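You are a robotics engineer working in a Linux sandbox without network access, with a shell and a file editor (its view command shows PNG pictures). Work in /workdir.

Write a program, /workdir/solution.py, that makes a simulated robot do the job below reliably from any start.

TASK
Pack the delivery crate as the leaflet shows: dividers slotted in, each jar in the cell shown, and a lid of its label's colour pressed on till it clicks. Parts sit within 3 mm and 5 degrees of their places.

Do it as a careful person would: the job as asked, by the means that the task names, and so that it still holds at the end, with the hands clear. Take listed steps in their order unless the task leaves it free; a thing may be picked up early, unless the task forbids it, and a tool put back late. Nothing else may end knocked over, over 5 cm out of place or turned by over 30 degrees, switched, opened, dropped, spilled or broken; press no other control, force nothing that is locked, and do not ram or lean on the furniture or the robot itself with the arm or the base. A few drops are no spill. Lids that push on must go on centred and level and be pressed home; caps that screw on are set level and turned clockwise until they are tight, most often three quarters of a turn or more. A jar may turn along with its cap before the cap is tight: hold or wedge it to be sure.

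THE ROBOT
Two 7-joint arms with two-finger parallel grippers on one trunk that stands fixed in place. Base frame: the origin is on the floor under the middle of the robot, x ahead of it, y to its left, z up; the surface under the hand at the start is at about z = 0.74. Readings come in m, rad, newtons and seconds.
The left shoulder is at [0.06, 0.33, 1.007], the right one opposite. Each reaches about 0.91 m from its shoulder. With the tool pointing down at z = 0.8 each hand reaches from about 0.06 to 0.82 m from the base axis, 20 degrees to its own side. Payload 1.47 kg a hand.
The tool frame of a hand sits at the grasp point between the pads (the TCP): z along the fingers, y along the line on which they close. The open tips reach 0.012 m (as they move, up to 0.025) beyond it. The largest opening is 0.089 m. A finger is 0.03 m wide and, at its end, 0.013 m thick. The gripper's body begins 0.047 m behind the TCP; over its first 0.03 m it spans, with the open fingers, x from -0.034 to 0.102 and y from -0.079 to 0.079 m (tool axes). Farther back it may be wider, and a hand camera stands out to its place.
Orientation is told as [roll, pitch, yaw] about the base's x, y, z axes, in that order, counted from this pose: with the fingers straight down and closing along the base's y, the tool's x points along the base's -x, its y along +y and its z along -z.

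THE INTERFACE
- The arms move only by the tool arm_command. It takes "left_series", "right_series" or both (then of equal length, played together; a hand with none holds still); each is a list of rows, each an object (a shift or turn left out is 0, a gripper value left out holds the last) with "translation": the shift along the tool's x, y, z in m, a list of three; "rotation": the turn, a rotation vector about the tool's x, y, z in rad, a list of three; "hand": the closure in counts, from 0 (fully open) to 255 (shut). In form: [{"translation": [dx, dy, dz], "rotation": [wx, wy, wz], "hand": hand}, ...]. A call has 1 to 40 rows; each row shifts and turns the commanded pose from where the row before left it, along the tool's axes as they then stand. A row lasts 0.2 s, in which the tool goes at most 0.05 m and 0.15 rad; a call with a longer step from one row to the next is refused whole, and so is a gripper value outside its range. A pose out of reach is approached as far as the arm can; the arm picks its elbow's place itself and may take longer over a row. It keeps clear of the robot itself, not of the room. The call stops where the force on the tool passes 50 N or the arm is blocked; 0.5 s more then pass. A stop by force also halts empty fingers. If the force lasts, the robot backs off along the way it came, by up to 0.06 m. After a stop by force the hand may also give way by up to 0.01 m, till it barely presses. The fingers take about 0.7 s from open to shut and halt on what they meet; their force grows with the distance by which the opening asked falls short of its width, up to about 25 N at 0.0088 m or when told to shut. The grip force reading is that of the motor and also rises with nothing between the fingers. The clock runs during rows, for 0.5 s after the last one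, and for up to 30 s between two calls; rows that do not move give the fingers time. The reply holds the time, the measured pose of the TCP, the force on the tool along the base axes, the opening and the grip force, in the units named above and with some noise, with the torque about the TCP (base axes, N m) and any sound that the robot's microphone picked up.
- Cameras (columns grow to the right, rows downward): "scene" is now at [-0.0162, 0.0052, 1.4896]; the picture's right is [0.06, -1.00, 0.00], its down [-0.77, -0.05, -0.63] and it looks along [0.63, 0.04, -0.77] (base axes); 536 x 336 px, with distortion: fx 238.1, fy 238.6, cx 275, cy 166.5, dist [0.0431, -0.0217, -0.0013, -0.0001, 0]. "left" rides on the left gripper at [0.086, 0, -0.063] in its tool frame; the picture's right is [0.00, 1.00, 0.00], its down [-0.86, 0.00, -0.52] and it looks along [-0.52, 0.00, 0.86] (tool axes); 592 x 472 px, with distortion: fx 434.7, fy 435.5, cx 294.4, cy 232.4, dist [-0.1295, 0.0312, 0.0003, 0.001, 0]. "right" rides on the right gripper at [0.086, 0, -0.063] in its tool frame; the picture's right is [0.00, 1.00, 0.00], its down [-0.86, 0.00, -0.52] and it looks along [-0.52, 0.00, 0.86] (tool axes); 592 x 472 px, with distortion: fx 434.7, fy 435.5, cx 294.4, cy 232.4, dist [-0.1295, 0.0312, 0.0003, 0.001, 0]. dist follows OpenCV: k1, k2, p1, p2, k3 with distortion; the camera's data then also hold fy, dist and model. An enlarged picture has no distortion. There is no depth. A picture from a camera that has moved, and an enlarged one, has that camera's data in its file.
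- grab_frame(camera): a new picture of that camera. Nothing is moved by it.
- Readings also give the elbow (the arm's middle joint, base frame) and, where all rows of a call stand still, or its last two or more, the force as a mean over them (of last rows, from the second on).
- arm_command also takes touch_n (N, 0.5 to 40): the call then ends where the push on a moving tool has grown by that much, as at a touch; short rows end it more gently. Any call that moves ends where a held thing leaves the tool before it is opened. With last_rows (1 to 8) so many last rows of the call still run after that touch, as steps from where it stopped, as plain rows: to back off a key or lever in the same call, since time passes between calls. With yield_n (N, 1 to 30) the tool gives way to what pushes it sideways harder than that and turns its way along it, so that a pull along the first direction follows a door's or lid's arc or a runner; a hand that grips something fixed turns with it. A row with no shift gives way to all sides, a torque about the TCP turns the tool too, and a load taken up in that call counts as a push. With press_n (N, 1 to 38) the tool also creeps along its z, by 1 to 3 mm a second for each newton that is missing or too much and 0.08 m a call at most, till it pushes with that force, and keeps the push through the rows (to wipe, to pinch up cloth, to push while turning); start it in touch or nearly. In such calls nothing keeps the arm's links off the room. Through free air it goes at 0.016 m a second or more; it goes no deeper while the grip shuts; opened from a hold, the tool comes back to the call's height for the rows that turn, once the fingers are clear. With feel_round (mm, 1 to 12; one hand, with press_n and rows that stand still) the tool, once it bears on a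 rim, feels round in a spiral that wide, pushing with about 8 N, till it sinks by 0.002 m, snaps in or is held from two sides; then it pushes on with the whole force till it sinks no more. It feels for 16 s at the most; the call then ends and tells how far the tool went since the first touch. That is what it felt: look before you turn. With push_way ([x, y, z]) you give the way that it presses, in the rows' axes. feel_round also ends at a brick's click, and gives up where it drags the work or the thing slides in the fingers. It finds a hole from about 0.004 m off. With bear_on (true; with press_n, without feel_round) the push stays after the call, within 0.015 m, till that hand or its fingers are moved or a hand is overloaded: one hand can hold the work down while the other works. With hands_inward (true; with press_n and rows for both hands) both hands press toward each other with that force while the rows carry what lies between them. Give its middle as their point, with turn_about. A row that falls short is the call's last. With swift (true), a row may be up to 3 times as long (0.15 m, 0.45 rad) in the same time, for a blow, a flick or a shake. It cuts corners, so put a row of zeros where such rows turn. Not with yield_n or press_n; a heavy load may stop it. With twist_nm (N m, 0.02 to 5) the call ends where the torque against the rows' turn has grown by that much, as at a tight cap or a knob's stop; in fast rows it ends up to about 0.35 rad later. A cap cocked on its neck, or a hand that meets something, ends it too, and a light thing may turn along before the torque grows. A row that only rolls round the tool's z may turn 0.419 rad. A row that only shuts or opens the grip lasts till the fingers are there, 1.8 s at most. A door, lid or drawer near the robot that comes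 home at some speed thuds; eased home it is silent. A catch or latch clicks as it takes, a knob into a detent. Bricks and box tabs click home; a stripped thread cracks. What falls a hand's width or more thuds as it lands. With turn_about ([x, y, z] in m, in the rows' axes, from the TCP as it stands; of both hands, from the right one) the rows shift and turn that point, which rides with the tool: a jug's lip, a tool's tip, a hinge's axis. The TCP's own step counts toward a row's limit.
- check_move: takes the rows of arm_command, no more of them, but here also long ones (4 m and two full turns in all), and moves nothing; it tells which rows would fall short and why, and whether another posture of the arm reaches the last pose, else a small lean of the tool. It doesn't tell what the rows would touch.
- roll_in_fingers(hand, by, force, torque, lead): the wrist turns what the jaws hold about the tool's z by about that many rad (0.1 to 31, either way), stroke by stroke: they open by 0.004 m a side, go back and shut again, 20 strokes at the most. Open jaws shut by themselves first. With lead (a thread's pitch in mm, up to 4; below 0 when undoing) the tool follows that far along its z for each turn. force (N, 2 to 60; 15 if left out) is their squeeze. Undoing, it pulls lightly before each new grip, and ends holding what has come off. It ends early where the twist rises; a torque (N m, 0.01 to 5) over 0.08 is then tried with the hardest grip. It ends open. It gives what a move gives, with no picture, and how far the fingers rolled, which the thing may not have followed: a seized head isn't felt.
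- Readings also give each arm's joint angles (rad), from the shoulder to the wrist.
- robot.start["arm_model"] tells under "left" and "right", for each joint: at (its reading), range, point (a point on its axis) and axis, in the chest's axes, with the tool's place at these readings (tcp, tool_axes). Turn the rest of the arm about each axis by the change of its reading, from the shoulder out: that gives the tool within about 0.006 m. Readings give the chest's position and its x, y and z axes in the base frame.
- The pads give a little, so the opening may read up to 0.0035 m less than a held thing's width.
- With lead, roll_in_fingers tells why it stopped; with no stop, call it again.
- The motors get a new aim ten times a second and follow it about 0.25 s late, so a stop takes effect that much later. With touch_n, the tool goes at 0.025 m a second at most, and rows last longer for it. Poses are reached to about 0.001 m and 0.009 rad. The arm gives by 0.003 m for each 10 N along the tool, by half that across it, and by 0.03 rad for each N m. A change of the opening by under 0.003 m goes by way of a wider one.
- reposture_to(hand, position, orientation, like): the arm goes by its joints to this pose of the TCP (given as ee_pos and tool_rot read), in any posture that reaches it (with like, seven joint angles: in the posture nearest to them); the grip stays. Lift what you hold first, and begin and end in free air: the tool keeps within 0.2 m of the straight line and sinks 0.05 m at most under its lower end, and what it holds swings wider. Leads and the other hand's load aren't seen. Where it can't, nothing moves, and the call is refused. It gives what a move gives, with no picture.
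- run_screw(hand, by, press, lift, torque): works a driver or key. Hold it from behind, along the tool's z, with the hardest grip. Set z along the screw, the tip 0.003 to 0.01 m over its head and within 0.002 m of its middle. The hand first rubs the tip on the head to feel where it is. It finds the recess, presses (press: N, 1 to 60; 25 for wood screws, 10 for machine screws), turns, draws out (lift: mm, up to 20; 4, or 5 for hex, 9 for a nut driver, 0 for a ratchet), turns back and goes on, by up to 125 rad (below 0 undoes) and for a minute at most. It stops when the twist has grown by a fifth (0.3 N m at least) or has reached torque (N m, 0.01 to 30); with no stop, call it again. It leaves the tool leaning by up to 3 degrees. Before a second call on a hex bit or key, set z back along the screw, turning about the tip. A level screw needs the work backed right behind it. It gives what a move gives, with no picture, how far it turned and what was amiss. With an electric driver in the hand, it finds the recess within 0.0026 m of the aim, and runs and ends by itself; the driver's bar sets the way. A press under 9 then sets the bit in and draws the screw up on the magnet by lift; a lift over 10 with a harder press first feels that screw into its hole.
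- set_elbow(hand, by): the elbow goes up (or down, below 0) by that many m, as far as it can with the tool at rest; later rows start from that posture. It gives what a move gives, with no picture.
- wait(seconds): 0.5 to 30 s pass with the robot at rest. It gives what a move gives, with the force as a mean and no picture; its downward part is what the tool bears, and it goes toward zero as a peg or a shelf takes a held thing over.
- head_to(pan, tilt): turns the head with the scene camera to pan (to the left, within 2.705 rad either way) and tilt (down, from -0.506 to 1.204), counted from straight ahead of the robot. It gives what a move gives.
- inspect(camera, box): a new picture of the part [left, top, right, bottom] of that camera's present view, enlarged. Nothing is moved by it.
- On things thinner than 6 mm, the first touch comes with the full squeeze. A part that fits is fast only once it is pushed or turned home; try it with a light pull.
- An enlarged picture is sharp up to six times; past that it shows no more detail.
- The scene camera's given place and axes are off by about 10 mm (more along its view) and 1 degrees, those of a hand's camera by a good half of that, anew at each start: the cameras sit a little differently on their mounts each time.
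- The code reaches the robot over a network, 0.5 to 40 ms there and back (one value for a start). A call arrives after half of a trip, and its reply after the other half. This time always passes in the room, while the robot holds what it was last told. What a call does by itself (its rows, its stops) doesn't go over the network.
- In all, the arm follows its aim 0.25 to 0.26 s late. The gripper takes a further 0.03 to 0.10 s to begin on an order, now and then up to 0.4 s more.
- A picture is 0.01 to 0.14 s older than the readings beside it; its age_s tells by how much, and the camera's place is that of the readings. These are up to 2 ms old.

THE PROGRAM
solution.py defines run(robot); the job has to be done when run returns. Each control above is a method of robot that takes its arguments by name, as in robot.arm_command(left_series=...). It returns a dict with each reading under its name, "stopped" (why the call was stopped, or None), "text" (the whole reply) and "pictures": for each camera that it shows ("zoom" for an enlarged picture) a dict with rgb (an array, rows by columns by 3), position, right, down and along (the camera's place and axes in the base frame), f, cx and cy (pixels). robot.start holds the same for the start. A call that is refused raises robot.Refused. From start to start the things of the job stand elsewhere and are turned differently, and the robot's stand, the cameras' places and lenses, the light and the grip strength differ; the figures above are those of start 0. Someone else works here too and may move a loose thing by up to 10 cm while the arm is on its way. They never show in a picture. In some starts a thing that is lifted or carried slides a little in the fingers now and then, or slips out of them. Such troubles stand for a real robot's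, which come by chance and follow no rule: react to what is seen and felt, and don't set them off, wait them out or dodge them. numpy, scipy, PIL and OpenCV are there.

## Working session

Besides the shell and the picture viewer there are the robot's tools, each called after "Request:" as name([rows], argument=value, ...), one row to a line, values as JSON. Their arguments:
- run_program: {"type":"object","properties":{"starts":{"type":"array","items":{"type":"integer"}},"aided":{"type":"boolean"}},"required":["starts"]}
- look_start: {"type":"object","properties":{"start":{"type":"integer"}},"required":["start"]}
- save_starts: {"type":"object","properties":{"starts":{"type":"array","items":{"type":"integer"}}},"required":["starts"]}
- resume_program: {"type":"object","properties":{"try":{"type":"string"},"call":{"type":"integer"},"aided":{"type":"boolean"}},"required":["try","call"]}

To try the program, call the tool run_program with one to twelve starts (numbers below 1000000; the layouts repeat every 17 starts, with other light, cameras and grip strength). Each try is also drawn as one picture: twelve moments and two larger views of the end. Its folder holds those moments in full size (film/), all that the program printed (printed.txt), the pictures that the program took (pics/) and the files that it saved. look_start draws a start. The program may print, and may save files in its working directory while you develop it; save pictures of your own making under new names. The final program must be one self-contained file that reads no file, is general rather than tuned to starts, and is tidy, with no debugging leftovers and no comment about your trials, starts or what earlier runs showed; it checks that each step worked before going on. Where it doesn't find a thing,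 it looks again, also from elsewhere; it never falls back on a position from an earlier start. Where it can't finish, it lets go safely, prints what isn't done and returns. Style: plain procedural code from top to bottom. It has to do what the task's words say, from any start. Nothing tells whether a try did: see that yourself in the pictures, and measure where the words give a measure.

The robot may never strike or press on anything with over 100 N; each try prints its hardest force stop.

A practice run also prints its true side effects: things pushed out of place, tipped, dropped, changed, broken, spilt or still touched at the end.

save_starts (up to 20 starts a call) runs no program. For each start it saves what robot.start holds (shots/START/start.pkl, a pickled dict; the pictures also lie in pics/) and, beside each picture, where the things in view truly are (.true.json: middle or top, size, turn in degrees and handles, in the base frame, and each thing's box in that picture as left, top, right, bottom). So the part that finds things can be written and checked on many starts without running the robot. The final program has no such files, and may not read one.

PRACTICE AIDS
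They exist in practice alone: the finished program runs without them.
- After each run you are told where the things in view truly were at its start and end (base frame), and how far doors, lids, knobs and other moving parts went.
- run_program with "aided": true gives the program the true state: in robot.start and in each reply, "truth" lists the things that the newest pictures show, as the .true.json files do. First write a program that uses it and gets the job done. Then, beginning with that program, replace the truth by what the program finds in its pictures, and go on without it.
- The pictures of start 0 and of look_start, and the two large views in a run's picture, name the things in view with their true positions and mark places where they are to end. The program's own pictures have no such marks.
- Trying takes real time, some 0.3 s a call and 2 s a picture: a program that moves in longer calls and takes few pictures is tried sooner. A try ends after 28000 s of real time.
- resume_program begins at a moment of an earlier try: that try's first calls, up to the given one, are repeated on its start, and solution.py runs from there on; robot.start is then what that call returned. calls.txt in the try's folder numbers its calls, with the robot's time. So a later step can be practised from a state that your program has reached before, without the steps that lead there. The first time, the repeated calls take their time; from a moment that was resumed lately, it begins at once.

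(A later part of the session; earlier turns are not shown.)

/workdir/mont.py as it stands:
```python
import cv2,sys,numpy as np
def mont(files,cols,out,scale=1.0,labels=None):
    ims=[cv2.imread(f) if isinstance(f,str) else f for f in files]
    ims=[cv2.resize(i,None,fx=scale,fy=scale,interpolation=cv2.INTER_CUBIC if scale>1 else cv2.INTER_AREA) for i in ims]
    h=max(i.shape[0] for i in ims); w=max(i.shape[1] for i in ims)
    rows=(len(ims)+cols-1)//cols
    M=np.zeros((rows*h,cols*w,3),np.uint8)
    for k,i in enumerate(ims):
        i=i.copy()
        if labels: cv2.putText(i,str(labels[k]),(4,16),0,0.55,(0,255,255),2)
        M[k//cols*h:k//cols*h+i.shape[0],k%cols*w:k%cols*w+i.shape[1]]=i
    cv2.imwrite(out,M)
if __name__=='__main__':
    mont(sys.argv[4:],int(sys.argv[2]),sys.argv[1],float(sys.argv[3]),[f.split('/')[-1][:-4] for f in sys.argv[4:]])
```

Request:
run_program(starts=[1700,1701,1702,1703,1704,1705,1706,1707,1708,1709,1710,1711])

```text
start 1700: the program ran to its end; ended at 1747 s after 898 calls; force stops 0; side effects: none; picture: runs/037_start1700/film.png
truly, at the start (base frame, m): delivery crate middle [0.499, -0.06, 0.759], turned -90.0 degrees; long divider middle [0.646, -0.05, 0.767], turned -90.0 degrees; short divider middle [0.682, -0.05, 0.767], turned -90.0 degrees; short divider middle [0.718, -0.05, 0.767], turned -90.0 degrees; short divider middle [0.754, -0.05, 0.767], turned -90.0 degrees; yellow label jar middle [0.735, 0.366, 0.783], turned 79.0 degrees; red label jar middle [0.486, 0.28, 0.783], turned 96.0 degrees; green label jar middle [0.714, 0.077, 0.779], turned -83.0 degrees; blue label jar middle [0.674, 0.47, 0.779], turned -47.0 degrees; green label jar middle [0.61, 0.278, 0.783],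 turned 160.0 degrees; yellow label jar middle [0.7, 0.265, 0.783], turned -65.0 degrees; blue label jar middle [0.71, 0.186, 0.783], turned -95.0 degrees; red label jar middle [0.455, 0.449, 0.779], turned 95.0 degrees; yellow jar lid middle [0.471, -0.337, 0.751], turned -179.0 degrees; red jar lid middle [0.702, -0.188, 0.747], turned 75.0 degrees; green jar lid middle [0.626, -0.301, 0.751], turned -6.0 degrees
truly, at the end (base frame, m): delivery crate middle [0.497, -0.059, 0.759], turned -90.0 degrees; long divider middle [0.497, -0.059, 0.769], turned -90.0 degrees; short divider middle [0.497, 0.011, 0.769], turned -180.0 degrees; short divider middle [0.497, -0.058, 0.769], turned -180.0 degrees; short divider middle [0.498, -0.129, 0.769], turned -180.0 degrees; yellow label jar middle [0.461, -0.024, 0.787], turned 79.0 degrees; red label jar middle [0.462, -0.163, 0.787], turned 119.0 degrees; green label jar middle [0.461, 0.046, 0.787], turned -84.0 degrees; blue label jar middle [0.532, -0.165, 0.787], turned -47.0 degrees; green label jar middle [0.533, -0.095, 0.787], turned 152.0 degrees; yellow label jar middle [0.532, 0.046, 0.787], turned -65.0 degrees; blue label jar middle [0.461, -0.094, 0.787], turned -98.0 degrees; red label jar middle [0.532, -0.023, 0.787], turned 96.0 degrees; yellow jar lid middle [0.532, 0.046, 0.822], turned -142.0 degrees; red jar lid middle [0.532, -0.023, 0.822], turned 66.0 degrees; green jar lid middle [0.533, -0.095, 0.822], turned 2.0 degrees
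The crate is packed.

start 1701: the program ran to its end; ended at 1621 s after 789 calls; force stops 0; side effects: none; picture: runs/037_start1701/film.png
truly, at the start (base frame, m): delivery crate middle [0.52, -0.05, 0.759], turned -90.0 degrees; long divider middle [0.638, -0.045, 0.767], turned -93.0 degrees; short divider middle [0.674, -0.047, 0.767], turned -93.0 degrees; short divider middle [0.71, -0.049, 0.767], turned -93.0 degrees; short divider middle [0.746, -0.051, 0.767], turned -93.0 degrees; yellow label jar middle [0.737, 0.171, 0.783], turned 13.0 degrees; red label jar middle [0.48, 0.343, 0.783], turned -117.0 degrees; green label jar middle [0.812, 0.011, 0.779], turned -168.0 degrees; blue label jar middle [0.469, 0.185, 0.783], turned 88.0 degrees; green label jar middle [0.684, 0.277, 0.783], turned -101.0 degrees; yellow label jar middle [0.7, 0.368, 0.783], turned 126.0 degrees; blue label jar middle [0.51, 0.48, 0.779], turned 140.0 degrees; red label jar middle [0.685, 0.473, 0.779], turned -23.0 degrees; yellow jar lid middle [0.494, -0.432, 0.751], turned -85.0 degrees; red jar lid middle [0.747, -0.186, 0.747], turned 57.0 degrees; green jar lid middle [0.726, -0.4, 0.751], turned 27.0 degrees
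truly, at the end (base frame, m): delivery crate middle [0.52, -0.05, 0.759], turned -90.0 degrees; long divider middle [0.52, -0.05, 0.769], turned -90.0 degrees; short divider middle [0.52, 0.02, 0.769], turned 180.0 degrees; short divider middle [0.52, -0.051, 0.769], turned 180.0 degrees; short divider middle [0.519, -0.12, 0.769], turned 180.0 degrees; yellow label jar middle [0.485, -0.015, 0.787], turned 102.0 degrees; red label jar middle [0.555, -0.014, 0.787], turned -117.0 degrees; green label jar middle [0.485, 0.055, 0.787], turned 107.0 degrees; blue label jar middle [0.555, -0.156, 0.787], turned 147.0 degrees; green label jar middle [0.556, -0.085, 0.787], turned -101.0 degrees; yellow label jar middle [0.555, 0.055, 0.787], turned 125.0 degrees; blue label jar middle [0.485, -0.086, 0.787], turned 148.0 degrees; red label jar middle [0.485, -0.154, 0.787], turned -27.0 degrees; yellow jar lid middle [0.555, 0.055, 0.822], turned -79.0 degrees; red jar lid middle [0.485, -0.154, 0.822], turned 48.0 degrees; green jar lid middle [0.556, -0.085, 0.822], turned 57.0 degrees
The crate is packed.

start 1702: the program ran to its end; ended at 1362 s after 704 calls; force stops 0; side effects: none; picture: runs/037_start1702/film.png
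truly, at the start (base frame, m): delivery crate middle [0.509, -0.009, 0.759], turned -91.0 degrees; long divider middle [0.64, 0.012, 0.767], turned -83.0 degrees; short divider middle [0.676, 0.017, 0.767], turned -83.0 degrees; short divider middle [0.712, 0.021, 0.767], turned -83.0 degrees; short divider middle [0.747, 0.026, 0.767], turned -83.0 degrees; yellow label jar middle [0.597, 0.4, 0.783], turned 58.0 degrees; red label jar middle [0.69, 0.401, 0.783], turned 93.0 degrees; green label jar middle [0.916, 0.236, 0.779], turned 174.0 degrees; blue label jar middle [0.496, 0.219, 0.783], turned -4.0 degrees; green label jar middle [0.453, 0.478, 0.779], turned 57.0 degrees; yellow label jar middle [0.7, 0.315, 0.783], turned -65.0 degrees; blue label jar middle [0.6, 0.231, 0.783], turned -115.0 degrees; red label jar middle [0.522, 0.312, 0.783], turned 92.0 degrees; yellow jar lid middle [0.5, -0.315, 0.751], turned -90.0 degrees; red jar lid middle [0.603, -0.234, 0.751], turned -138.0 degrees; green jar lid middle [0.718, -0.512, 0.747], turned -25.0 degrees
truly, at the end (base frame, m): delivery crate middle [0.509, -0.009, 0.759], turned -91.0 degrees; long divider middle [0.509, -0.009, 0.769], turned -91.0 degrees; short divider middle [0.509, 0.06, 0.769], turned -1.0 degrees; short divider middle [0.508, -0.01, 0.769], turned -1.0 degrees; short divider middle [0.509, -0.08, 0.769], turned -1.0 degrees; yellow label jar middle [0.545, 0.096, 0.787], turned 56.0 degrees; red label jar middle [0.473, -0.114, 0.787], turned 100.0 degrees; green label jar middle [0.476, 0.097, 0.787], turned 173.0 degrees; blue label jar middle [0.543, -0.115, 0.787], turned 25.0 degrees; green label jar middle [0.544, -0.044, 0.787], turned 56.0 degrees; yellow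 label jar middle [0.474, 0.026, 0.787], turned -65.0 degrees; blue label jar middle [0.473, -0.043, 0.787], turned -116.0 degrees; red label jar middle [0.545, 0.026, 0.787], turned 92.0 degrees; yellow jar lid middle [0.545, 0.096, 0.822], turned -76.0 degrees; red jar lid middle [0.545, 0.026, 0.822], turned -131.0 degrees; green jar lid middle [0.476, 0.097, 0.822], turned -26.0 degrees
The crate is packed.

start 1703: the program ran to its end; ended at 1404 s after 721 calls; force stops 0; side effects: none; picture: runs/037_start1703/film.png
truly, at the start (base frame, m): delivery crate middle [0.505, 0.039, 0.759], turned -88.0 degrees; long divider middle [0.646, 0.05, 0.767], turned -90.0 degrees; short divider middle [0.682, 0.05, 0.767], turned -90.0 degrees; short divider middle [0.718, 0.05, 0.767], turned -90.0 degrees; short divider middle [0.754, 0.05, 0.767], turned -90.0 degrees; yellow label jar middle [0.6, 0.365, 0.783], turned -115.0 degrees; red label jar middle [0.46, 0.562, 0.779], turned 63.0 degrees; green label jar middle [0.759, 0.197, 0.779], turned 177.0 degrees; blue label jar middle [0.505, 0.269, 0.783], turned 125.0 degrees; green label jar middle [0.644, 0.453, 0.783], turned 8.0 degrees; yellow label jar middle [0.722, 0.281, 0.783], turned 21.0 degrees; blue label jar middle [0.6, 0.281, 0.783], turned -115.0 degrees; red label jar middle [0.569, 0.465, 0.783], turned -173.0 degrees; yellow jar lid middle [0.627, -0.493, 0.747], turned 52.0 degrees; red jar lid middle [0.76, -0.08, 0.747], turned -81.0 degrees; green jar lid middle [0.689, -0.366, 0.751], turned 18.0 degrees
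truly, at the end (base frame, m): delivery crate middle [0.505, 0.039, 0.759], turned -88.0 degrees; long divider middle [0.505, 0.039, 0.769], turned -88.0 degrees; short divider middle [0.503, 0.109, 0.769], turned 2.0 degrees; short divider middle [0.505, 0.04, 0.769], turned 2.0 degrees; short divider middle [0.507, -0.031, 0.769], turned 2.0 degrees; yellow label jar middle [0.535, 0.146, 0.787], turned -121.0 degrees; red label jar middle [0.538, 0.077, 0.787], turned 65.0 degrees; green label jar middle [0.466, 0.143, 0.787], turned 179.0 degrees; blue label jar middle [0.545, -0.063, 0.787], turned 127.0 degrees; green label jar middle [0.542, 0.006, 0.787], turned 11.0 degrees; yellow label jar middle [0.467, 0.073, 0.787], turned 23.0 degrees; blue label jar middle [0.471, 0.004, 0.787], turned -113.0 degrees; red label jar middle [0.474, -0.066, 0.787], turned -170.0 degrees; yellow jar lid middle [0.535, 0.146, 0.822], turned 61.0 degrees; red jar lid middle [0.474, -0.066, 0.822], turned -79.0 degrees; green jar lid middle [0.466, 0.143, 0.822], turned -25.0 degrees
The crate is packed.

start 1704: the program ran to its end; ended at 1424 s after 700 calls; force stops 0; side effects: none; picture: runs/037_start1704/film.png
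truly, at the start (base frame, m): delivery crate middle [0.52, -0.05, 0.759], turned -90.0 degrees; long divider middle [0.637, -0.04, 0.767], turned -89.0 degrees; short divider middle [0.673, -0.039, 0.767], turned -89.0 degrees; short divider middle [0.709, -0.039, 0.767], turned -89.0 degrees; short divider middle [0.745, -0.038, 0.767], turned -89.0 degrees; yellow label jar middle [0.715, 0.476, 0.779], turned 48.0 degrees; red label jar middle [0.493, 0.366, 0.783], turned 89.0 degrees; green label jar middle [0.716, 0.261, 0.783], turned -93.0 degrees; blue label jar middle [0.526, 0.16, 0.783], turned 148.0 degrees; green label jar middle [0.587, 0.31, 0.783], turned -162.0 degrees; yellow label jar middle [0.814, 0.094, 0.779], turned 74.0 degrees; blue label jar middle [0.611, 0.159, 0.783], turned -56.0 degrees; red label jar middle [0.5, 0.265, 0.783], turned -90.0 degrees; yellow jar lid middle [0.503, -0.352, 0.751], turned 143.0 degrees; red jar lid middle [0.761, -0.183, 0.747], turned 109.0 degrees; green jar lid middle [0.665, -0.275, 0.751], turned 40.0 degrees
truly, at the end (base frame, m): delivery crate middle [0.52, -0.05, 0.759], turned -90.0 degrees; long divider middle [0.52, -0.05, 0.769], turned -90.0 degrees; short divider middle [0.52, 0.02, 0.769], turned 0.0 degrees; short divider middle [0.521, -0.05, 0.769], turned -180.0 degrees; short divider middle [0.52, -0.12, 0.769], turned -180.0 degrees; yellow label jar middle [0.555, 0.056, 0.787], turned 4.0 degrees; red label jar middle [0.555, -0.014, 0.787], turned 89.0 degrees; green label jar middle [0.484, 0.056, 0.787], turned 177.0 degrees; blue label jar middle [0.555, -0.155, 0.787], turned 147.0 degrees; green label jar middle [0.555, -0.085, 0.787], turned -162.0 degrees; yellow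 label jar middle [0.485, -0.015, 0.787], turned 74.0 degrees; blue label jar middle [0.486, -0.085, 0.787], turned -56.0 degrees; red label jar middle [0.485, -0.155, 0.787], turned -90.0 degrees; yellow jar lid middle [0.555, 0.056, 0.822], turned 158.0 degrees; red jar lid middle [0.485, -0.155, 0.822], turned 92.0 degrees; green jar lid middle [0.555, -0.085, 0.822], turned 40.0 degrees
The crate is packed.

start 1705: the program ran to its end; ended at 1335 s after 695 calls; force stops 0; side effects: none; picture: runs/037_start1705/film.png
truly, at the start (base frame, m): delivery crate middle [0.467, 0.04, 0.759], turned -88.0 degrees; long divider middle [0.587, 0.051, 0.767], turned -87.0 degrees; short divider middle [0.623, 0.053, 0.767], turned -87.0 degrees; short divider middle [0.659, 0.055, 0.767], turned -87.0 degrees; short divider middle [0.695, 0.057, 0.767], turned -87.0 degrees; yellow label jar middle [0.82, 0.325, 0.779], turned -124.0 degrees; red label jar middle [0.521, 0.364, 0.783], turned -99.0 degrees; green label jar middle [0.77, 0.139, 0.779], turned 91.0 degrees; blue label jar middle [0.643, 0.347, 0.783], turned 88.0 degrees; green label jar middle [0.457, 0.462, 0.783], turned -66.0 degrees; yellow label jar middle [0.593, 0.451, 0.783], turned -176.0 degrees; blue label jar middle [0.55, 0.26, 0.783], turned 74.0 degrees; red label jar middle [0.685, 0.564, 0.779], turned -26.0 degrees; yellow jar lid middle [0.429, -0.191, 0.751], turned -67.0 degrees; red jar lid middle [0.759, -0.116, 0.747], turned -30.0 degrees; green jar lid middle [0.494, -0.453, 0.747], turned -137.0 degrees
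truly, at the end (base frame, m): delivery crate middle [0.467, 0.04, 0.759], turned -88.0 degrees; long divider middle [0.466, 0.041, 0.769], turned -88.0 degrees; short divider middle [0.464, 0.11, 0.769], turned 2.0 degrees; short divider middle [0.466, 0.04, 0.769], turned 3.0 degrees; short divider middle [0.469, -0.03, 0.769], turned 2.0 degrees; yellow label jar middle [0.431, 0.074, 0.787], turned -70.0 degrees; red label jar middle [0.501, 0.078, 0.787], turned -97.0 degrees; green label jar middle [0.428, 0.143, 0.787], turned 161.0 degrees; blue label jar middle [0.433, 0.004, 0.787], turned 90.0 degrees; green label jar middle [0.503, 0.007, 0.787], turned -65.0 degrees; yellow label jar middle [0.498, 0.147, 0.787], turned -174.0 degrees; blue label jar middle [0.506, -0.063, 0.787], turned 76.0 degrees; red label jar middle [0.436, -0.066, 0.787], turned 6.0 degrees; yellow jar lid middle [0.498, 0.147, 0.822], turned -103.0 degrees; red jar lid middle [0.436, -0.066, 0.822], turned -28.0 degrees; green jar lid middle [0.428, 0.143, 0.822], turned -135.0 degrees
The crate is packed.

start 1706: the program ran to its end; ended at 1468 s after 701 calls; force stops 0; side effects: none; picture: runs/037_start1706/film.png
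truly, at the start (base frame, m): delivery crate middle [0.52, 0.05, 0.759], turned -90.0 degrees; long divider middle [0.643, 0.058, 0.767], turned -84.0 degrees; short divider middle [0.678, 0.062, 0.767], turned -84.0 degrees; short divider middle [0.714, 0.066, 0.767], turned -84.0 degrees; short divider middle [0.75, 0.07, 0.767], turned -84.0 degrees; yellow label jar middle [0.619, 0.61, 0.779], turned 1.0 degrees; red label jar middle [0.645, 0.285, 0.783], turned 178.0 degrees; green label jar middle [0.738, 0.318, 0.783], turned -34.0 degrees; blue label jar middle [0.738, 0.45, 0.783], turned 122.0 degrees; green label jar middle [0.61, 0.542, 0.779], turned -90.0 degrees; yellow label jar middle [0.505, 0.343, 0.783], turned -151.0 degrees; blue label jar middle [0.587, 0.442, 0.783], turned 92.0 degrees; red label jar middle [0.789, 0.191, 0.779], turned -87.0 degrees; yellow jar lid middle [0.62, -0.263, 0.751], turned 160.0 degrees; red jar lid middle [0.633, -0.157, 0.751], turned 111.0 degrees; green jar lid middle [0.5, -0.239, 0.751], turned 50.0 degrees
truly, at the end (base frame, m): delivery crate middle [0.52, 0.05, 0.759], turned -90.0 degrees; long divider middle [0.519, 0.05, 0.769], turned -90.0 degrees; short divider middle [0.519, 0.12, 0.769], turned 0.0 degrees; short divider middle [0.519, 0.051, 0.769], turned 0.0 degrees; short divider middle [0.52, -0.02, 0.769], turned 0.0 degrees; yellow label jar middle [0.484, 0.085, 0.787], turned -89.0 degrees; red label jar middle [0.554, 0.086, 0.787], turned 178.0 degrees; green label jar middle [0.484, 0.156, 0.787], turned -34.0 degrees; blue label jar middle [0.485, 0.015, 0.787], turned 32.0 degrees; green label jar middle [0.555, 0.016, 0.787], turned -90.0 degrees; yellow label jar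 middle [0.555, 0.156, 0.787], turned -173.0 degrees; blue label jar middle [0.555, -0.055, 0.787], turned 92.0 degrees; red label jar middle [0.484, -0.054, 0.787], turned -79.0 degrees; yellow jar lid middle [0.555, 0.156, 0.822], turned 152.0 degrees; red jar lid middle [0.554, 0.086, 0.822], turned 119.0 degrees; green jar lid middle [0.555, 0.016, 0.822], turned 50.0 degrees
The crate is packed.

start 1707: the program ran to its end; ended at 1255 s after 631 calls; force stops 0; side effects: none; picture: runs/037_start1707/film.png
truly, at the start (base frame, m): delivery crate middle [0.525, 0.043, 0.759], turned -96.0 degrees; long divider middle [0.646, 0.05, 0.767], turned -90.0 degrees; short divider middle [0.682, 0.05, 0.767], turned -90.0 degrees; short divider middle [0.718, 0.05, 0.767], turned -90.0 degrees; short divider middle [0.754, 0.05, 0.767], turned -90.0 degrees; yellow label jar middle [0.819, 0.318, 0.779], turned -162.0 degrees; red label jar middle [0.461, 0.461, 0.783], turned -42.0 degrees; green label jar middle [0.73, 0.183, 0.779], turned 95.0 degrees; blue label jar middle [0.699, 0.474, 0.783], turned -140.0 degrees; green label jar middle [0.555, 0.488, 0.783], turned 109.0 degrees; yellow label jar middle [0.609, 0.393, 0.783], turned 38.0 degrees; blue label jar middle [0.463, 0.296, 0.783], turned -47.0 degrees; red label jar middle [0.484, 0.383, 0.783], turned -89.0 degrees; yellow jar lid middle [0.521, -0.259, 0.751], turned -64.0 degrees; red jar lid middle [0.666, -0.161, 0.751], turned 71.0 degrees; green jar lid middle [0.757, -0.102, 0.747], turned 36.0 degrees
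truly, at the end (base frame, m): delivery crate middle [0.525, 0.043, 0.759], turned -96.0 degrees; long divider middle [0.525, 0.042, 0.769], turned -96.0 degrees; short divider middle [0.531, 0.112, 0.769], turned -5.0 degrees; short divider middle [0.524, 0.042, 0.769], turned -6.0 degrees; short divider middle [0.517, -0.028, 0.769], turned -6.0 degrees; yellow label jar middle [0.494, 0.081, 0.787], turned -114.0 degrees; red label jar middle [0.563, 0.075, 0.787], turned -47.0 degrees; green label jar middle [0.501, 0.15, 0.787], turned 180.0 degrees; blue label jar middle [0.487, 0.012, 0.787], turned -147.0 degrees; green label jar middle [0.557, 0.004, 0.787], turned 103.0 degrees; yellow label jar middle [0.571, 0.145, 0.787], turned 33.0 degrees; blue label jar middle [0.549, -0.066, 0.787], turned -49.0 degrees; red label jar middle [0.481, -0.058, 0.787], turned -87.0 degrees; yellow jar lid middle [0.494, 0.081, 0.822], turned -69.0 degrees; red jar lid middle [0.563, 0.075, 0.822], turned 73.0 degrees; green jar lid middle [0.501, 0.15, 0.822], turned 13.0 degrees
The crate is packed.

start 1708: the program ran to its end; ended at 1648 s after 807 calls; force stops 0; side effects: none; picture: runs/037_start1708/film.png
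truly, at the start (base frame, m): delivery crate middle [0.47, 0.0, 0.759], turned -90.0 degrees; long divider middle [0.593, 0.008, 0.767], turned -87.0 degrees; short divider middle [0.629, 0.01, 0.767], turned -87.0 degrees; short divider middle [0.665, 0.012, 0.767], turned -87.0 degrees; short divider middle [0.701, 0.014, 0.767], turned -87.0 degrees; yellow label jar middle [0.756, 0.161, 0.779], turned 174.0 degrees; red label jar middle [0.598, 0.541, 0.779], turned 146.0 degrees; green label jar middle [0.528, 0.31, 0.783], turned -77.0 degrees; blue label jar middle [0.66, 0.147, 0.779], turned -84.0 degrees; green label jar middle [0.452, 0.227, 0.783], turned -24.0 degrees; yellow label jar middle [0.682, 0.309, 0.783], turned 39.0 degrees; blue label jar middle [0.55, 0.231, 0.783], turned -115.0 degrees; red label jar middle [0.423, 0.343, 0.783], turned 72.0 degrees; yellow jar lid middle [0.606, -0.512, 0.747], turned -161.0 degrees; red jar lid middle [0.626, -0.221, 0.751], turned -10.0 degrees; green jar lid middle [0.555, -0.221, 0.751], turned -93.0 degrees
truly, at the end (base frame, m): delivery crate middle [0.47, 0.0, 0.759], turned -90.0 degrees; long divider middle [0.469, 0.0, 0.769], turned -90.0 degrees; short divider middle [0.469, 0.071, 0.769], turned 0.0 degrees; short divider middle [0.469, 0.0, 0.769], turned 0.0 degrees; short divider middle [0.47, -0.07, 0.769], turned 0.0 degrees; yellow label jar middle [0.434, 0.036, 0.787], turned -102.0 degrees; red label jar middle [0.435, -0.104, 0.787], turned 153.0 degrees; green label jar middle [0.435, 0.106, 0.787], turned -76.0 degrees; blue label jar middle [0.434, -0.035, 0.787], turned -169.0 degrees; green label jar middle [0.505, -0.034, 0.787], turned -33.0 degrees; yellow label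 jar middle [0.505, 0.106, 0.787], turned 39.0 degrees; blue label jar middle [0.505, -0.105, 0.787], turned -115.0 degrees; red label jar middle [0.505, 0.037, 0.787], turned 73.0 degrees; yellow jar lid middle [0.505, 0.106, 0.822], turned -161.0 degrees; red jar lid middle [0.435, -0.104, 0.822], turned -25.0 degrees; green jar lid middle [0.435, 0.106, 0.822], turned -92.0 degrees
The crate is packed.

start 1709: the program ran to its end; ended at 1689 s after 797 calls; force stops 0; side effects: none; picture: runs/037_start1709/film.png
truly, at the start (base frame, m): delivery crate middle [0.518, -0.059, 0.759], turned -90.0 degrees; long divider middle [0.646, -0.05, 0.767], turned -90.0 degrees; short divider middle [0.682, -0.05, 0.767], turned -90.0 degrees; short divider middle [0.718, -0.05, 0.767], turned -90.0 degrees; short divider middle [0.754, -0.05, 0.767], turned -90.0 degrees; yellow label jar middle [0.686, 0.365, 0.783], turned -139.0 degrees; red label jar middle [0.5, 0.349, 0.783], turned -90.0 degrees; green label jar middle [0.506, 0.445, 0.779], turned -161.0 degrees; blue label jar middle [0.656, 0.278, 0.783], turned 24.0 degrees; green label jar middle [0.81, 0.206, 0.779], turned -3.0 degrees; yellow label jar middle [0.737, 0.083, 0.779], turned 134.0 degrees; blue label jar middle [0.614, 0.159, 0.783], turned -143.0 degrees; red label jar middle [0.576, 0.336, 0.783], turned 174.0 degrees; yellow jar lid middle [0.584, -0.463, 0.751], turned -17.0 degrees; red jar lid middle [0.813, -0.273, 0.747], turned 176.0 degrees; green jar lid middle [0.729, -0.199, 0.747], turned 150.0 degrees
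truly, at the end (base frame, m): delivery crate middle [0.518, -0.059, 0.759], turned -90.0 degrees; long divider middle [0.518, -0.06, 0.769], turned -90.0 degrees; short divider middle [0.518, 0.011, 0.769], turned -180.0 degrees; short divider middle [0.518, -0.059, 0.769], turned -180.0 degrees; short divider middle [0.518, -0.129, 0.769], turned -179.0 degrees; yellow label jar middle [0.552, 0.048, 0.787], turned -138.0 degrees; red label jar middle [0.553, -0.024, 0.787], turned -90.0 degrees; green label jar middle [0.553, -0.094, 0.787], turned -161.0 degrees; blue label jar middle [0.483, -0.094, 0.787], turned -27.0 degrees; green label jar middle [0.482, 0.047, 0.787], turned -33.0 degrees; yellow label jar middle [0.483, -0.025, 0.787], turned 124.0 degrees; blue label jar middle [0.554, -0.164, 0.787], turned -146.0 degrees; red label jar middle [0.483, -0.164, 0.787], turned 177.0 degrees; yellow jar lid middle [0.552, 0.048, 0.822], turned -23.0 degrees; red jar lid middle [0.483, -0.164, 0.822], turned 123.0 degrees; green jar lid middle [0.553, -0.094, 0.822], turned 143.0 degrees
The crate is packed.

start 1710: the program ran to its end; ended at 1255 s after 649 calls; force stops 0; side effects: none; picture: runs/037_start1710/film.png
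truly, at the start (base frame, m): delivery crate middle [0.457, -0.103, 0.759], turned -97.0 degrees; long divider middle [0.596, -0.1, 0.767], turned -90.0 degrees; short divider middle [0.632, -0.1, 0.767], turned -90.0 degrees; short divider middle [0.668, -0.1, 0.767], turned -90.0 degrees; short divider middle [0.704, -0.1, 0.767], turned -90.0 degrees; yellow label jar middle [0.441, 0.217, 0.783], turned 111.0 degrees; red label jar middle [0.473, 0.296, 0.783], turned 170.0 degrees; green label jar middle [0.527, 0.211, 0.783], turned -78.0 degrees; blue label jar middle [0.626, 0.157, 0.783], turned 140.0 degrees; green label jar middle [0.556, 0.432, 0.779], turned -99.0 degrees; yellow label jar middle [0.668, 0.281, 0.783], turned -133.0 degrees; blue label jar middle [0.541, 0.11, 0.783], turned -60.0 degrees; red label jar middle [0.422, 0.409, 0.779], turned 28.0 degrees; yellow jar lid middle [0.485, -0.47, 0.751], turned 71.0 degrees; red jar lid middle [0.666, -0.342, 0.751], turned -90.0 degrees; green jar lid middle [0.568, -0.321, 0.751], turned 50.0 degrees
truly, at the end (base frame, m): delivery crate middle [0.457, -0.103, 0.759], turned -97.0 degrees; long divider middle [0.457, -0.103, 0.769], turned -97.0 degrees; short divider middle [0.466, -0.034, 0.769], turned 172.0 degrees; short divider middle [0.456, -0.102, 0.769], turned 173.0 degrees; short divider middle [0.447, -0.172, 0.769], turned 173.0 degrees; yellow label jar middle [0.506, -0.003, 0.787], turned 104.0 degrees; red label jar middle [0.409, -0.204, 0.787], turned 169.0 degrees; green label jar middle [0.487, -0.142, 0.787], turned -86.0 degrees; blue label jar middle [0.419, -0.133, 0.787], turned 132.0 degrees; green label jar middle [0.435, 0.007, 0.787], turned -107.0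 degrees; yellow label jar middle [0.427, -0.063, 0.787], turned -140.0 degrees; blue label jar middle [0.478, -0.211, 0.787], turned -58.0 degrees; red label jar middle [0.495, -0.073, 0.787], turned 21.0 degrees; yellow jar lid middle [0.506, -0.003, 0.822], turned 79.0 degrees; red jar lid middle [0.409, -0.204, 0.822], turned -106.0 degrees; green jar lid middle [0.487, -0.142, 0.822], turned 51.0 degrees
The crate is packed.

start 1711: the program ran to its end; ended at 2012 s after 960 calls; force stops 0; side effects: none; picture: runs/037_start1711/film.png
truly, at the start (base frame, m): delivery crate middle [0.484, 0.035, 0.759], turned -91.0 degrees; long divider middle [0.596, 0.05, 0.767], turned -90.0 degrees; short divider middle [0.632, 0.05, 0.767], turned -90.0 degrees; short divider middle [0.668, 0.05, 0.767], turned -90.0 degrees; short divider middle [0.704, 0.05, 0.767], turned -90.0 degrees; yellow label jar middle [0.633, 0.564, 0.779], turned -29.0 degrees; red label jar middle [0.442, 0.432, 0.783], turned -124.0 degrees; green label jar middle [0.54, 0.444, 0.783], turned -170.0 degrees; blue label jar middle [0.431, 0.276, 0.783], turned -61.0 degrees; green label jar middle [0.655, 0.35, 0.783], turned 119.0 degrees; yellow label jar middle [0.448, 0.579, 0.779], turned -68.0 degrees; blue label jar middle [0.548, 0.353, 0.783], turned -147.0 degrees; red label jar middle [0.64, 0.437, 0.783], turned -79.0 degrees; yellow jar lid middle [0.442, -0.255, 0.751], turned -17.0 degrees; red jar lid middle [0.628, -0.481, 0.747], turned -110.0 degrees; green jar lid middle [0.643, -0.181, 0.751], turned -44.0 degrees
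truly, at the end (base frame, m): delivery crate middle [0.484, 0.035, 0.759], turned -91.0 degrees; long divider middle [0.484, 0.035, 0.769], turned -91.0 degrees; short divider middle [0.486, 0.104, 0.769], turned -1.0 degrees; short divider middle [0.485, 0.035, 0.769], turned -1.0 degrees; short divider middle [0.484, -0.036, 0.769], turned -1.0 degrees; yellow label jar middle [0.451, 0.071, 0.787], turned -29.0 degrees; red label jar middle [0.519, 0.071, 0.787], turned -126.0 degrees; green label jar middle [0.519, 0.0, 0.787], turned -170.0 degrees; blue label jar middle [0.518, -0.07, 0.787], turned -62.0 degrees; green label jar middle [0.451, 0.142, 0.787], turned -151.0 degrees; yellow label jar middle [0.521, 0.141, 0.787], turned -73.0 degrees; blue label jar middle [0.449, 0.001, 0.787], turned 123.0 degrees; red label jar middle [0.448, -0.069, 0.787], turned -72.0 degrees; yellow jar lid middle [0.451, 0.071, 0.822], turned -10.0 degrees; red jar lid middle [0.519, 0.071, 0.822], turned -95.0 degrees; green jar lid middle [0.519, 0.0, 0.822], turned -44.0 degrees
The crate is packed.
```

```bash
cd /workdir; ls runs/037_start1700 runs/037_start1700/film; cat runs/037_start1700/printed.txt; head -c 600 runs/037_start1700/calls.txt; for d in runs/037_*; do echo $d $(grep -c "left the tool" $d/calls.txt) $(grep -ci "thud" $d/calls.txt) $(grep -ci "snap" $d/calls.txt); done
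```

```text
runs/037_start1700:
calls.txt
film
film.png
pics
printed.txt
solution.py

runs/037_start1700/film:
00_0s.png
01_52s.png
02_95s.png
03_190s.png
04_276s.png
05_427s.png
06_592s.png
07_861s.png
08_1009s.png
09_1246s.png
10_1462s.png
11_1747s.png
The crate is packed.
1 3.6 s arm_command
2 4.9 s arm_command
3 6.5 s arm_command
4 10.0 s arm_command
5 12.1 s reposture_to
6 12.2 s inspect
7 19.5 s arm_command
8 20.8 s arm_command
9 22.4 s arm_command
10 22.4 s grab_frame
11 25.9 s arm_command
12 26.0 s grab_frame
13 27.7 s arm_command
14 27.7 s grab_frame
15 31.3 s arm_command
16 31.3 s grab_frame
17 34.5 s arm_command
18 34.5 s grab_frame
19 39.1 s arm_command
20 40.4 s arm_command
21 41.9 s arm_command
22 44.3 s reposture_to
23 48.1 s arm_command
24 48.1 s grab_frame
25 51.6 s arm_command
26 53.0 s arm_command
27 54.5 s arm_command
28 54.5 s grab_frame
29 56runs/037_start1700 0 0 0
runs/037_start1701 0 0 0
runs/037_start1702 0 0 0
runs/037_start1703 0 0 0
runs/037_start1704 0 0 0
runs/037_start1705 0 0 0
runs/037_start1706 0 0 0
runs/037_start1707 0 0 0
runs/037_start1708 0 0 0
runs/037_start1709 0 0 0
runs/037_start1710 0 0 0
runs/037_start1711 0 0 0
```

View /workdir/runs/037_start1711/film.png

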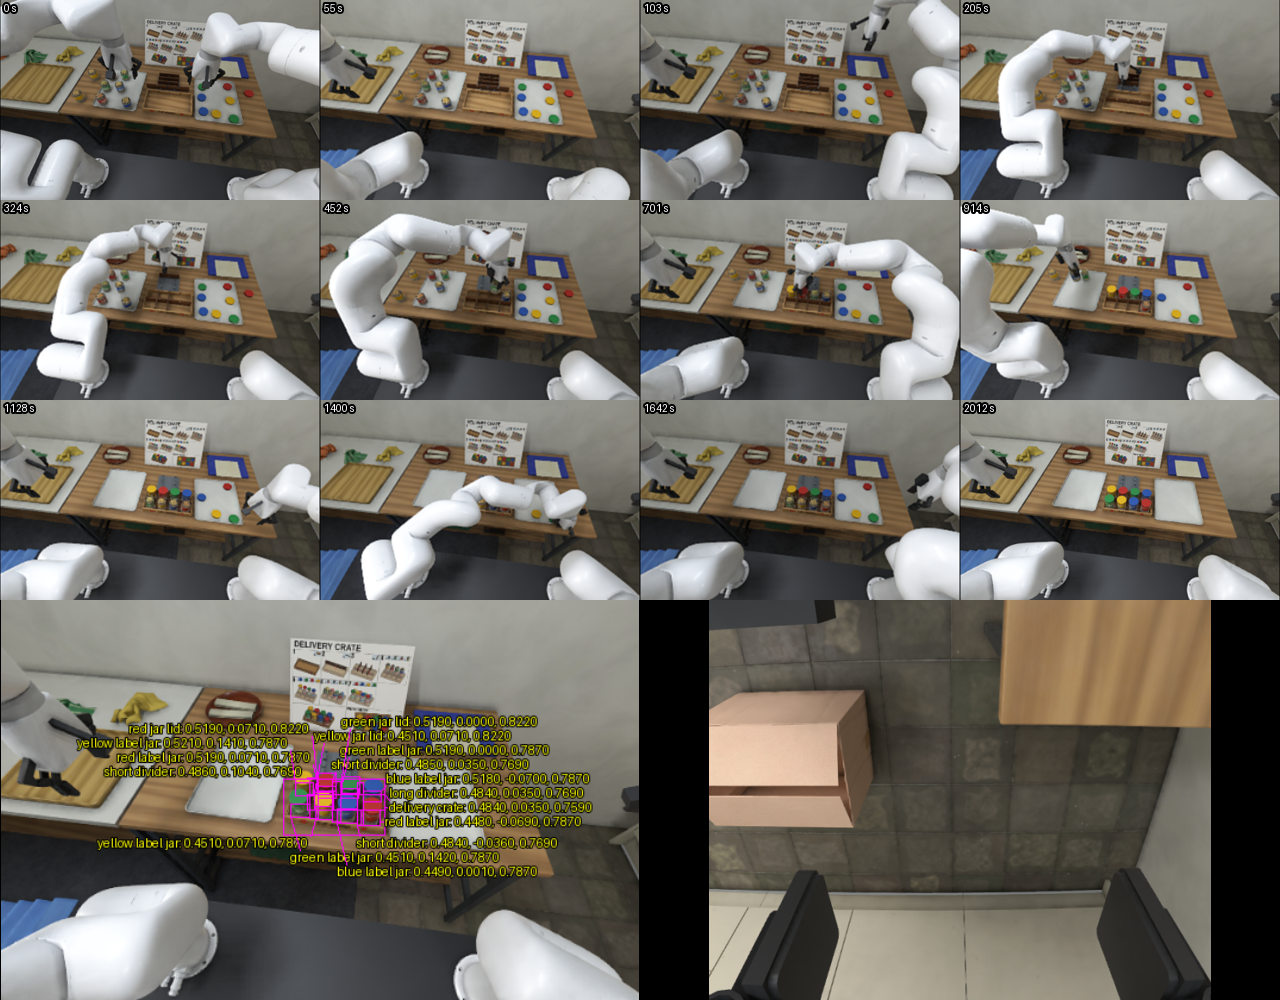

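```bash
cd /workdir; ls runs/037_start1700/pics | head -20; ls runs/037_start1700/pics | tail -6; cat tmp/m1.py; sed -n 1,75p src/65_survey.py
```

```text
000_left.json
000_left.png
000_right.json
000_right.png
000_scene.json
000_scene.png
008_zoom.json
008_zoom.png
013_left.json
013_left.png
016_left.json
016_left.png
018_left.json
018_left.png
021_left.json
021_left.png
023_left.json
023_left.png
031_right.json
031_right.png
955_zoom.json
955_zoom.png
959_zoom.json
959_zoom.png
960_zoom.json
960_zoom.png
import cv2,sys,glob
sys.path.insert(0,'/workdir')
from mont import mont
fs=[f for n in sys.argv[4:] for f in glob.glob(f'/workdir/runs/{sys.argv[1]}/pics/{int(n):03d}_*.png')]
mont([cv2.imread(f) for f in fs],int(sys.argv[3]),'/workdir/tmp/a.png',float(sys.argv[2]),[f.split('/')[-1] for f in fs])
# ---------------------------------------------------------------- looking round

def middle_zoom(robot, y=0.0):
    return zoom(robot, (0.33, y - 0.27, TABLE), (0.80, y + 0.27, TABLE + 0.04))


def side_zoom(robot, hand):
    return zoom(robot, (0.38, -SIDE[hand] * 0.06, TABLE), (0.95, SIDE[hand] * 0.65, TABLE + 0.06))


def close_zoom(robot, pose):
    return zoom(robot, pose[:3, 3] - (0.12, 0.165, 0), pose[:3, 3] + (0.1, 0.165, 0.12))


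def crate_zoom(robot):
    return close_zoom(robot, known["crate"]["pose"])


def look_from(robot, hand, tool):
    """The picture of an empty hand's camera from a tool pose."""
    if known["reading"][hand + "_width"] < WIDE_OPEN - 0.005:
        set_opening(robot, hand, WIDE_OPEN)
    travel(robot, hand, tool)
    return look(robot, hand)


def measure_crate(robot, attempt):
    """Finds the crate and which way it faces, and sets the cameras right by looking at it from several sides."""
    known['tag'] = 'zc'  #dev
    aside = (0, -0.12, 0.12)[attempt % 3]
    known["mount"] = {camera: np.zeros(6) for camera in CAMERAS}
    first = middle_zoom(robot, aside)
    crate, share = find_crate(first)
    if share < 0.6:
        raise Trouble("the crate is not in sight")
    views = []
    known['tag'] = 'cal'  #dev
    for hand in SIDE:
        for yaw, lean, distance, x, y in ((90, 0, 0.33, 0, 0.03), (180, 0, 0.28, 0.045, -0.03), (180, 0, 0.28, -0.045, 0.03),
                                          (270, 0, 0.33, 0, 0), (200, 30, 0.27, 0, 0)):
            tool = viewpoint(hand, crate[:3, 3] + (x, SIDE[hand] * y, CRATE_H), yaw, lean, distance)
            while stretch(hand, tool) > 0.635:
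                tool = shifted(tool, (-0.007, SIDE[hand] * 0.007, 0))
            views.append(look_from(robot, hand, tool))
        park(robot, hand)
    known['tag'] = 'zc'  #dev
    views.append(middle_zoom(robot, aside))
    before, share = match_crate(first, crate, 0.036)
    if refit(views[-1:], "wood", crate_shape, before, [1e-4] * 6, reaches=(1.5,))[1][0] < 0.8 * share:
        raise Trouble("the crate was moved while it was being measured")
    crate, shares = calibrate(views, crate, 0.054 if attempt else 0.036)
    log('cal', six(crate), np.array(shares))  #dev
    if min(np.median(np.reshape(shares[:-1], (2, -1)), 1)) < 0.7 or shares[-1] < max(0.9 * share, 0.85 - 0.03 * attempt):
        raise Trouble("the cameras do not agree about the crate")
    known["crate"]["pose"] = max((crate, crate @ flat(0, 0, 0, np.pi)), key=lambda pose: dots_on_front(views, pose))
    balance_colours(views, crate)
    log('balance', *known["balance"].values())  #dev
    log('dots', dots_on_front(views, crate), dots_on_front(views, crate @ flat(0, 0, 0, np.pi)))  #dev


def read_leaflet(robot, attempt):
    """Reads from the leaflet's plan which colour goes into which cell."""
    known['tag'] = 'zf'  #dev
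    if attempt == 0:
        found = find_plan(zoom(robot, (0.80, -0.30, TABLE), (0.98, 0.26, 0.98)))
    else:
        hand = "right" if attempt % 2 else "left"
        found = find_plan(look_from(robot, hand, viewpoint(hand, np.array([0.86, 0.05 * attempt - 0.15, 0.78]), 170, 52, 0.33)))
        park(robot, hand)
    if found is None:
        raise Trouble("the leaflet's plan cannot be read")
    known["plan"] = found[0]
    known["things"].append({"kind": "leaflet", "pose": found[1]})
    log('plan', found[0], six(found[1]))  #dev
```

```bash
cd /workdir; cat > tmp/truth37.py <<'EOF'
import numpy as np
T = {
1700: ([0.497,-0.059,-90],[(0.497,-0.059),(0.497,0.011),(0.497,-0.058),(0.498,-0.129)],[(0.461,-0.024),(0.462,-0.163),(0.461,0.046),(0.532,-0.165),(0.533,-0.095),(0.532,0.046),(0.461,-0.094),(0.532,-0.023)]),
1701: ([0.52,-0.05,-90],[(0.52,-0.05),(0.52,0.02),(0.52,-0.051),(0.519,-0.12)],[(0.485,-0.015),(0.555,-0.014),(0.485,0.055),(0.555,-0.156),(0.556,-0.085),(0.555,0.055),(0.485,-0.086),(0.485,-0.154)]),
1702: ([0.509,-0.009,-91],[(0.509,-0.009),(0.509,0.06),(0.508,-0.01),(0.509,-0.08)],[(0.545,0.096),(0.473,-0.114),(0.476,0.097),(0.543,-0.115),(0.544,-0.044),(0.474,0.026),(0.473,-0.043),(0.545,0.026)]),
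1703: ([0.505,0.039,-88],[(0.505,0.039),(0.503,0.109),(0.505,0.04),(0.507,-0.031)],[(0.535,0.146),(0.538,0.077),(0.466,0.143),(0.545,-0.063),(0.542,0.006),(0.467,0.073),(0.471,0.004),(0.474,-0.066)]),
1704: ([0.52,-0.05,-90],[(0.52,-0.05),(0.52,0.02),(0.521,-0.05),(0.52,-0.12)],[(0.555,0.056),(0.555,-0.014),(0.484,0.056),(0.555,-0.155),(0.555,-0.085),(0.485,-0.015),(0.486,-0.085),(0.485,-0.155)]),
1705: ([0.467,0.04,-88],[(0.466,0.041),(0.464,0.11),(0.466,0.04),(0.469,-0.03)],[(0.431,0.074),(0.501,0.078),(0.428,0.143),(0.433,0.004),(0.503,0.007),(0.498,0.147),(0.506,-0.063),(0.436,-0.066)]),
1706: ([0.52,0.05,-90],[(0.519,0.05),(0.519,0.12),(0.519,0.051),(0.52,-0.02)],[(0.484,0.085),(0.554,0.086),(0.484,0.156),(0.485,0.015),(0.555,0.016),(0.555,0.156),(0.555,-0.055),(0.484,-0.054)]),
1707: ([0.525,0.043,-96],[(0.525,0.042),(0.531,0.112),(0.524,0.042),(0.517,-0.028)],[(0.494,0.081),(0.563,0.075),(0.501,0.15),(0.487,0.012),(0.557,0.004),(0.571,0.145),(0.549,-0.066),(0.481,-0.058)]),
1708: ([0.47,0.0,-90],[(0.469,0.0),(0.469,0.071),(0.469,0.0),(0.47,-0.07)],[(0.434,0.036),(0.435,-0.104),(0.435,0.106),(0.434,-0.035),(0.505,-0.034),(0.505,0.106),(0.505,-0.105),(0.505,0.037)]),
1709: ([0.518,-0.059,-90],[(0.518,-0.06),(0.518,0.011),(0.518,-0.059),(0.518,-0.129)],[(0.552,0.048),(0.553,-0.024),(0.553,-0.094),(0.483,-0.094),(0.482,0.047),(0.483,-0.025),(0.554,-0.164),(0.483,-0.164)]),
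1710: ([0.457,-0.103,-97],[(0.457,-0.103),(0.466,-0.034),(0.456,-0.102),(0.447,-0.172)],[(0.506,-0.003),(0.409,-0.204),(0.487,-0.142),(0.419,-0.133),(0.435,0.007),(0.427,-0.063),(0.478,-0.211),(0.495,-0.073)]),
1711: ([0.484,0.035,-91],[(0.484,0.035),(0.486,0.104),(0.485,0.035),(0.484,-0.036)],[(0.451,0.071),(0.519,0.071),(0.519,0.0),(0.518,-0.07),(0.451,0.142),(0.521,0.141),(0.449,0.001),(0.448,-0.069)]),
}
cols = "YRGBGYBR"
for s,(c,d,j) in T.items():
    a=np.radians(c[2]); R=np.array([[np.cos(a),-np.sin(a)],[np.sin(a),np.cos(a)]])
    D=(np.array(d)-c[:2])@R; J=(np.array(j)-c[:2])@R
    cells=np.array([((k-1.5)*.07,(.5-r)*.07) for r in (0,1) for k in range(4)])
    dist=np.linalg.norm(J[:,None]-cells[None],axis=2)
    plan=['?']*8
    for i,k in enumerate(dist.argmin(1)): plan[k]=cols[i]
    de=np.linalg.norm(D[:,None]-np.array([(-.07,0),(0,0),(.07,0)])[None],axis=2).min(1)
    print(s,'div max %.1f'%(de.max()*1e3),'jar max %.1f'%(dist.min(1).max()*1e3),''.join(plan[:4]),''.join(plan[4:]))
EOF
python3 tmp/truth37.py
```

```text
1700 div max 1.0 jar max 1.4 YRGB GYBR
1701 div max 1.0 jar max 1.0 YRGB GYBR
1702 div max 1.6 jar max 1.0 YRGB GYBR
1703 div max 1.0 jar max 2.2 YRGB GYBR
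1704 div max 1.0 jar max 1.4 YRGB GYBR
1705 div max 1.4 jar max 1.8 YRGB GYBR
1706 div max 1.4 jar max 1.4 YRGB GYBR
1707 div max 1.5 jar max 1.8 YRGB GYBR
1708 div max 1.4 jar max 2.0 YRGB GYBR
1709 div max 1.0 jar max 2.2 YRGB GYBR
1710 div max 1.5 jar max 1.5 YRGB GYBR
1711 div max 1.6 jar max 1.7 YRGB GYBR
```

```bash
cd /workdir; cat > tmp/m2.py <<'EOF'
import cv2,sys,glob
sys.path.insert(0,'/workdir')
from mont import mont
ims=[];names=[]
for d in sorted(glob.glob(f'/workdir/runs/{sys.argv[1]}_*')):
    fs=sorted(glob.glob(d+'/pics/*_zoom.png'),key=lambda f:int(f.split('/')[-1].split('_')[0]))
    ims.append(cv2.resize(cv2.imread(fs[-1]),(400,300)));names.append(d.split('start')[-1])
mont(ims,4,'/workdir/tmp/a.png',1.0,names)
EOF
python3 tmp/m2.py 037; ls runs/037_start1700/pics | grep zoom.png | head -5
```

```text
008_zoom.png
053_zoom.png
054_zoom.png
056_zoom.png
057_zoom.png
```

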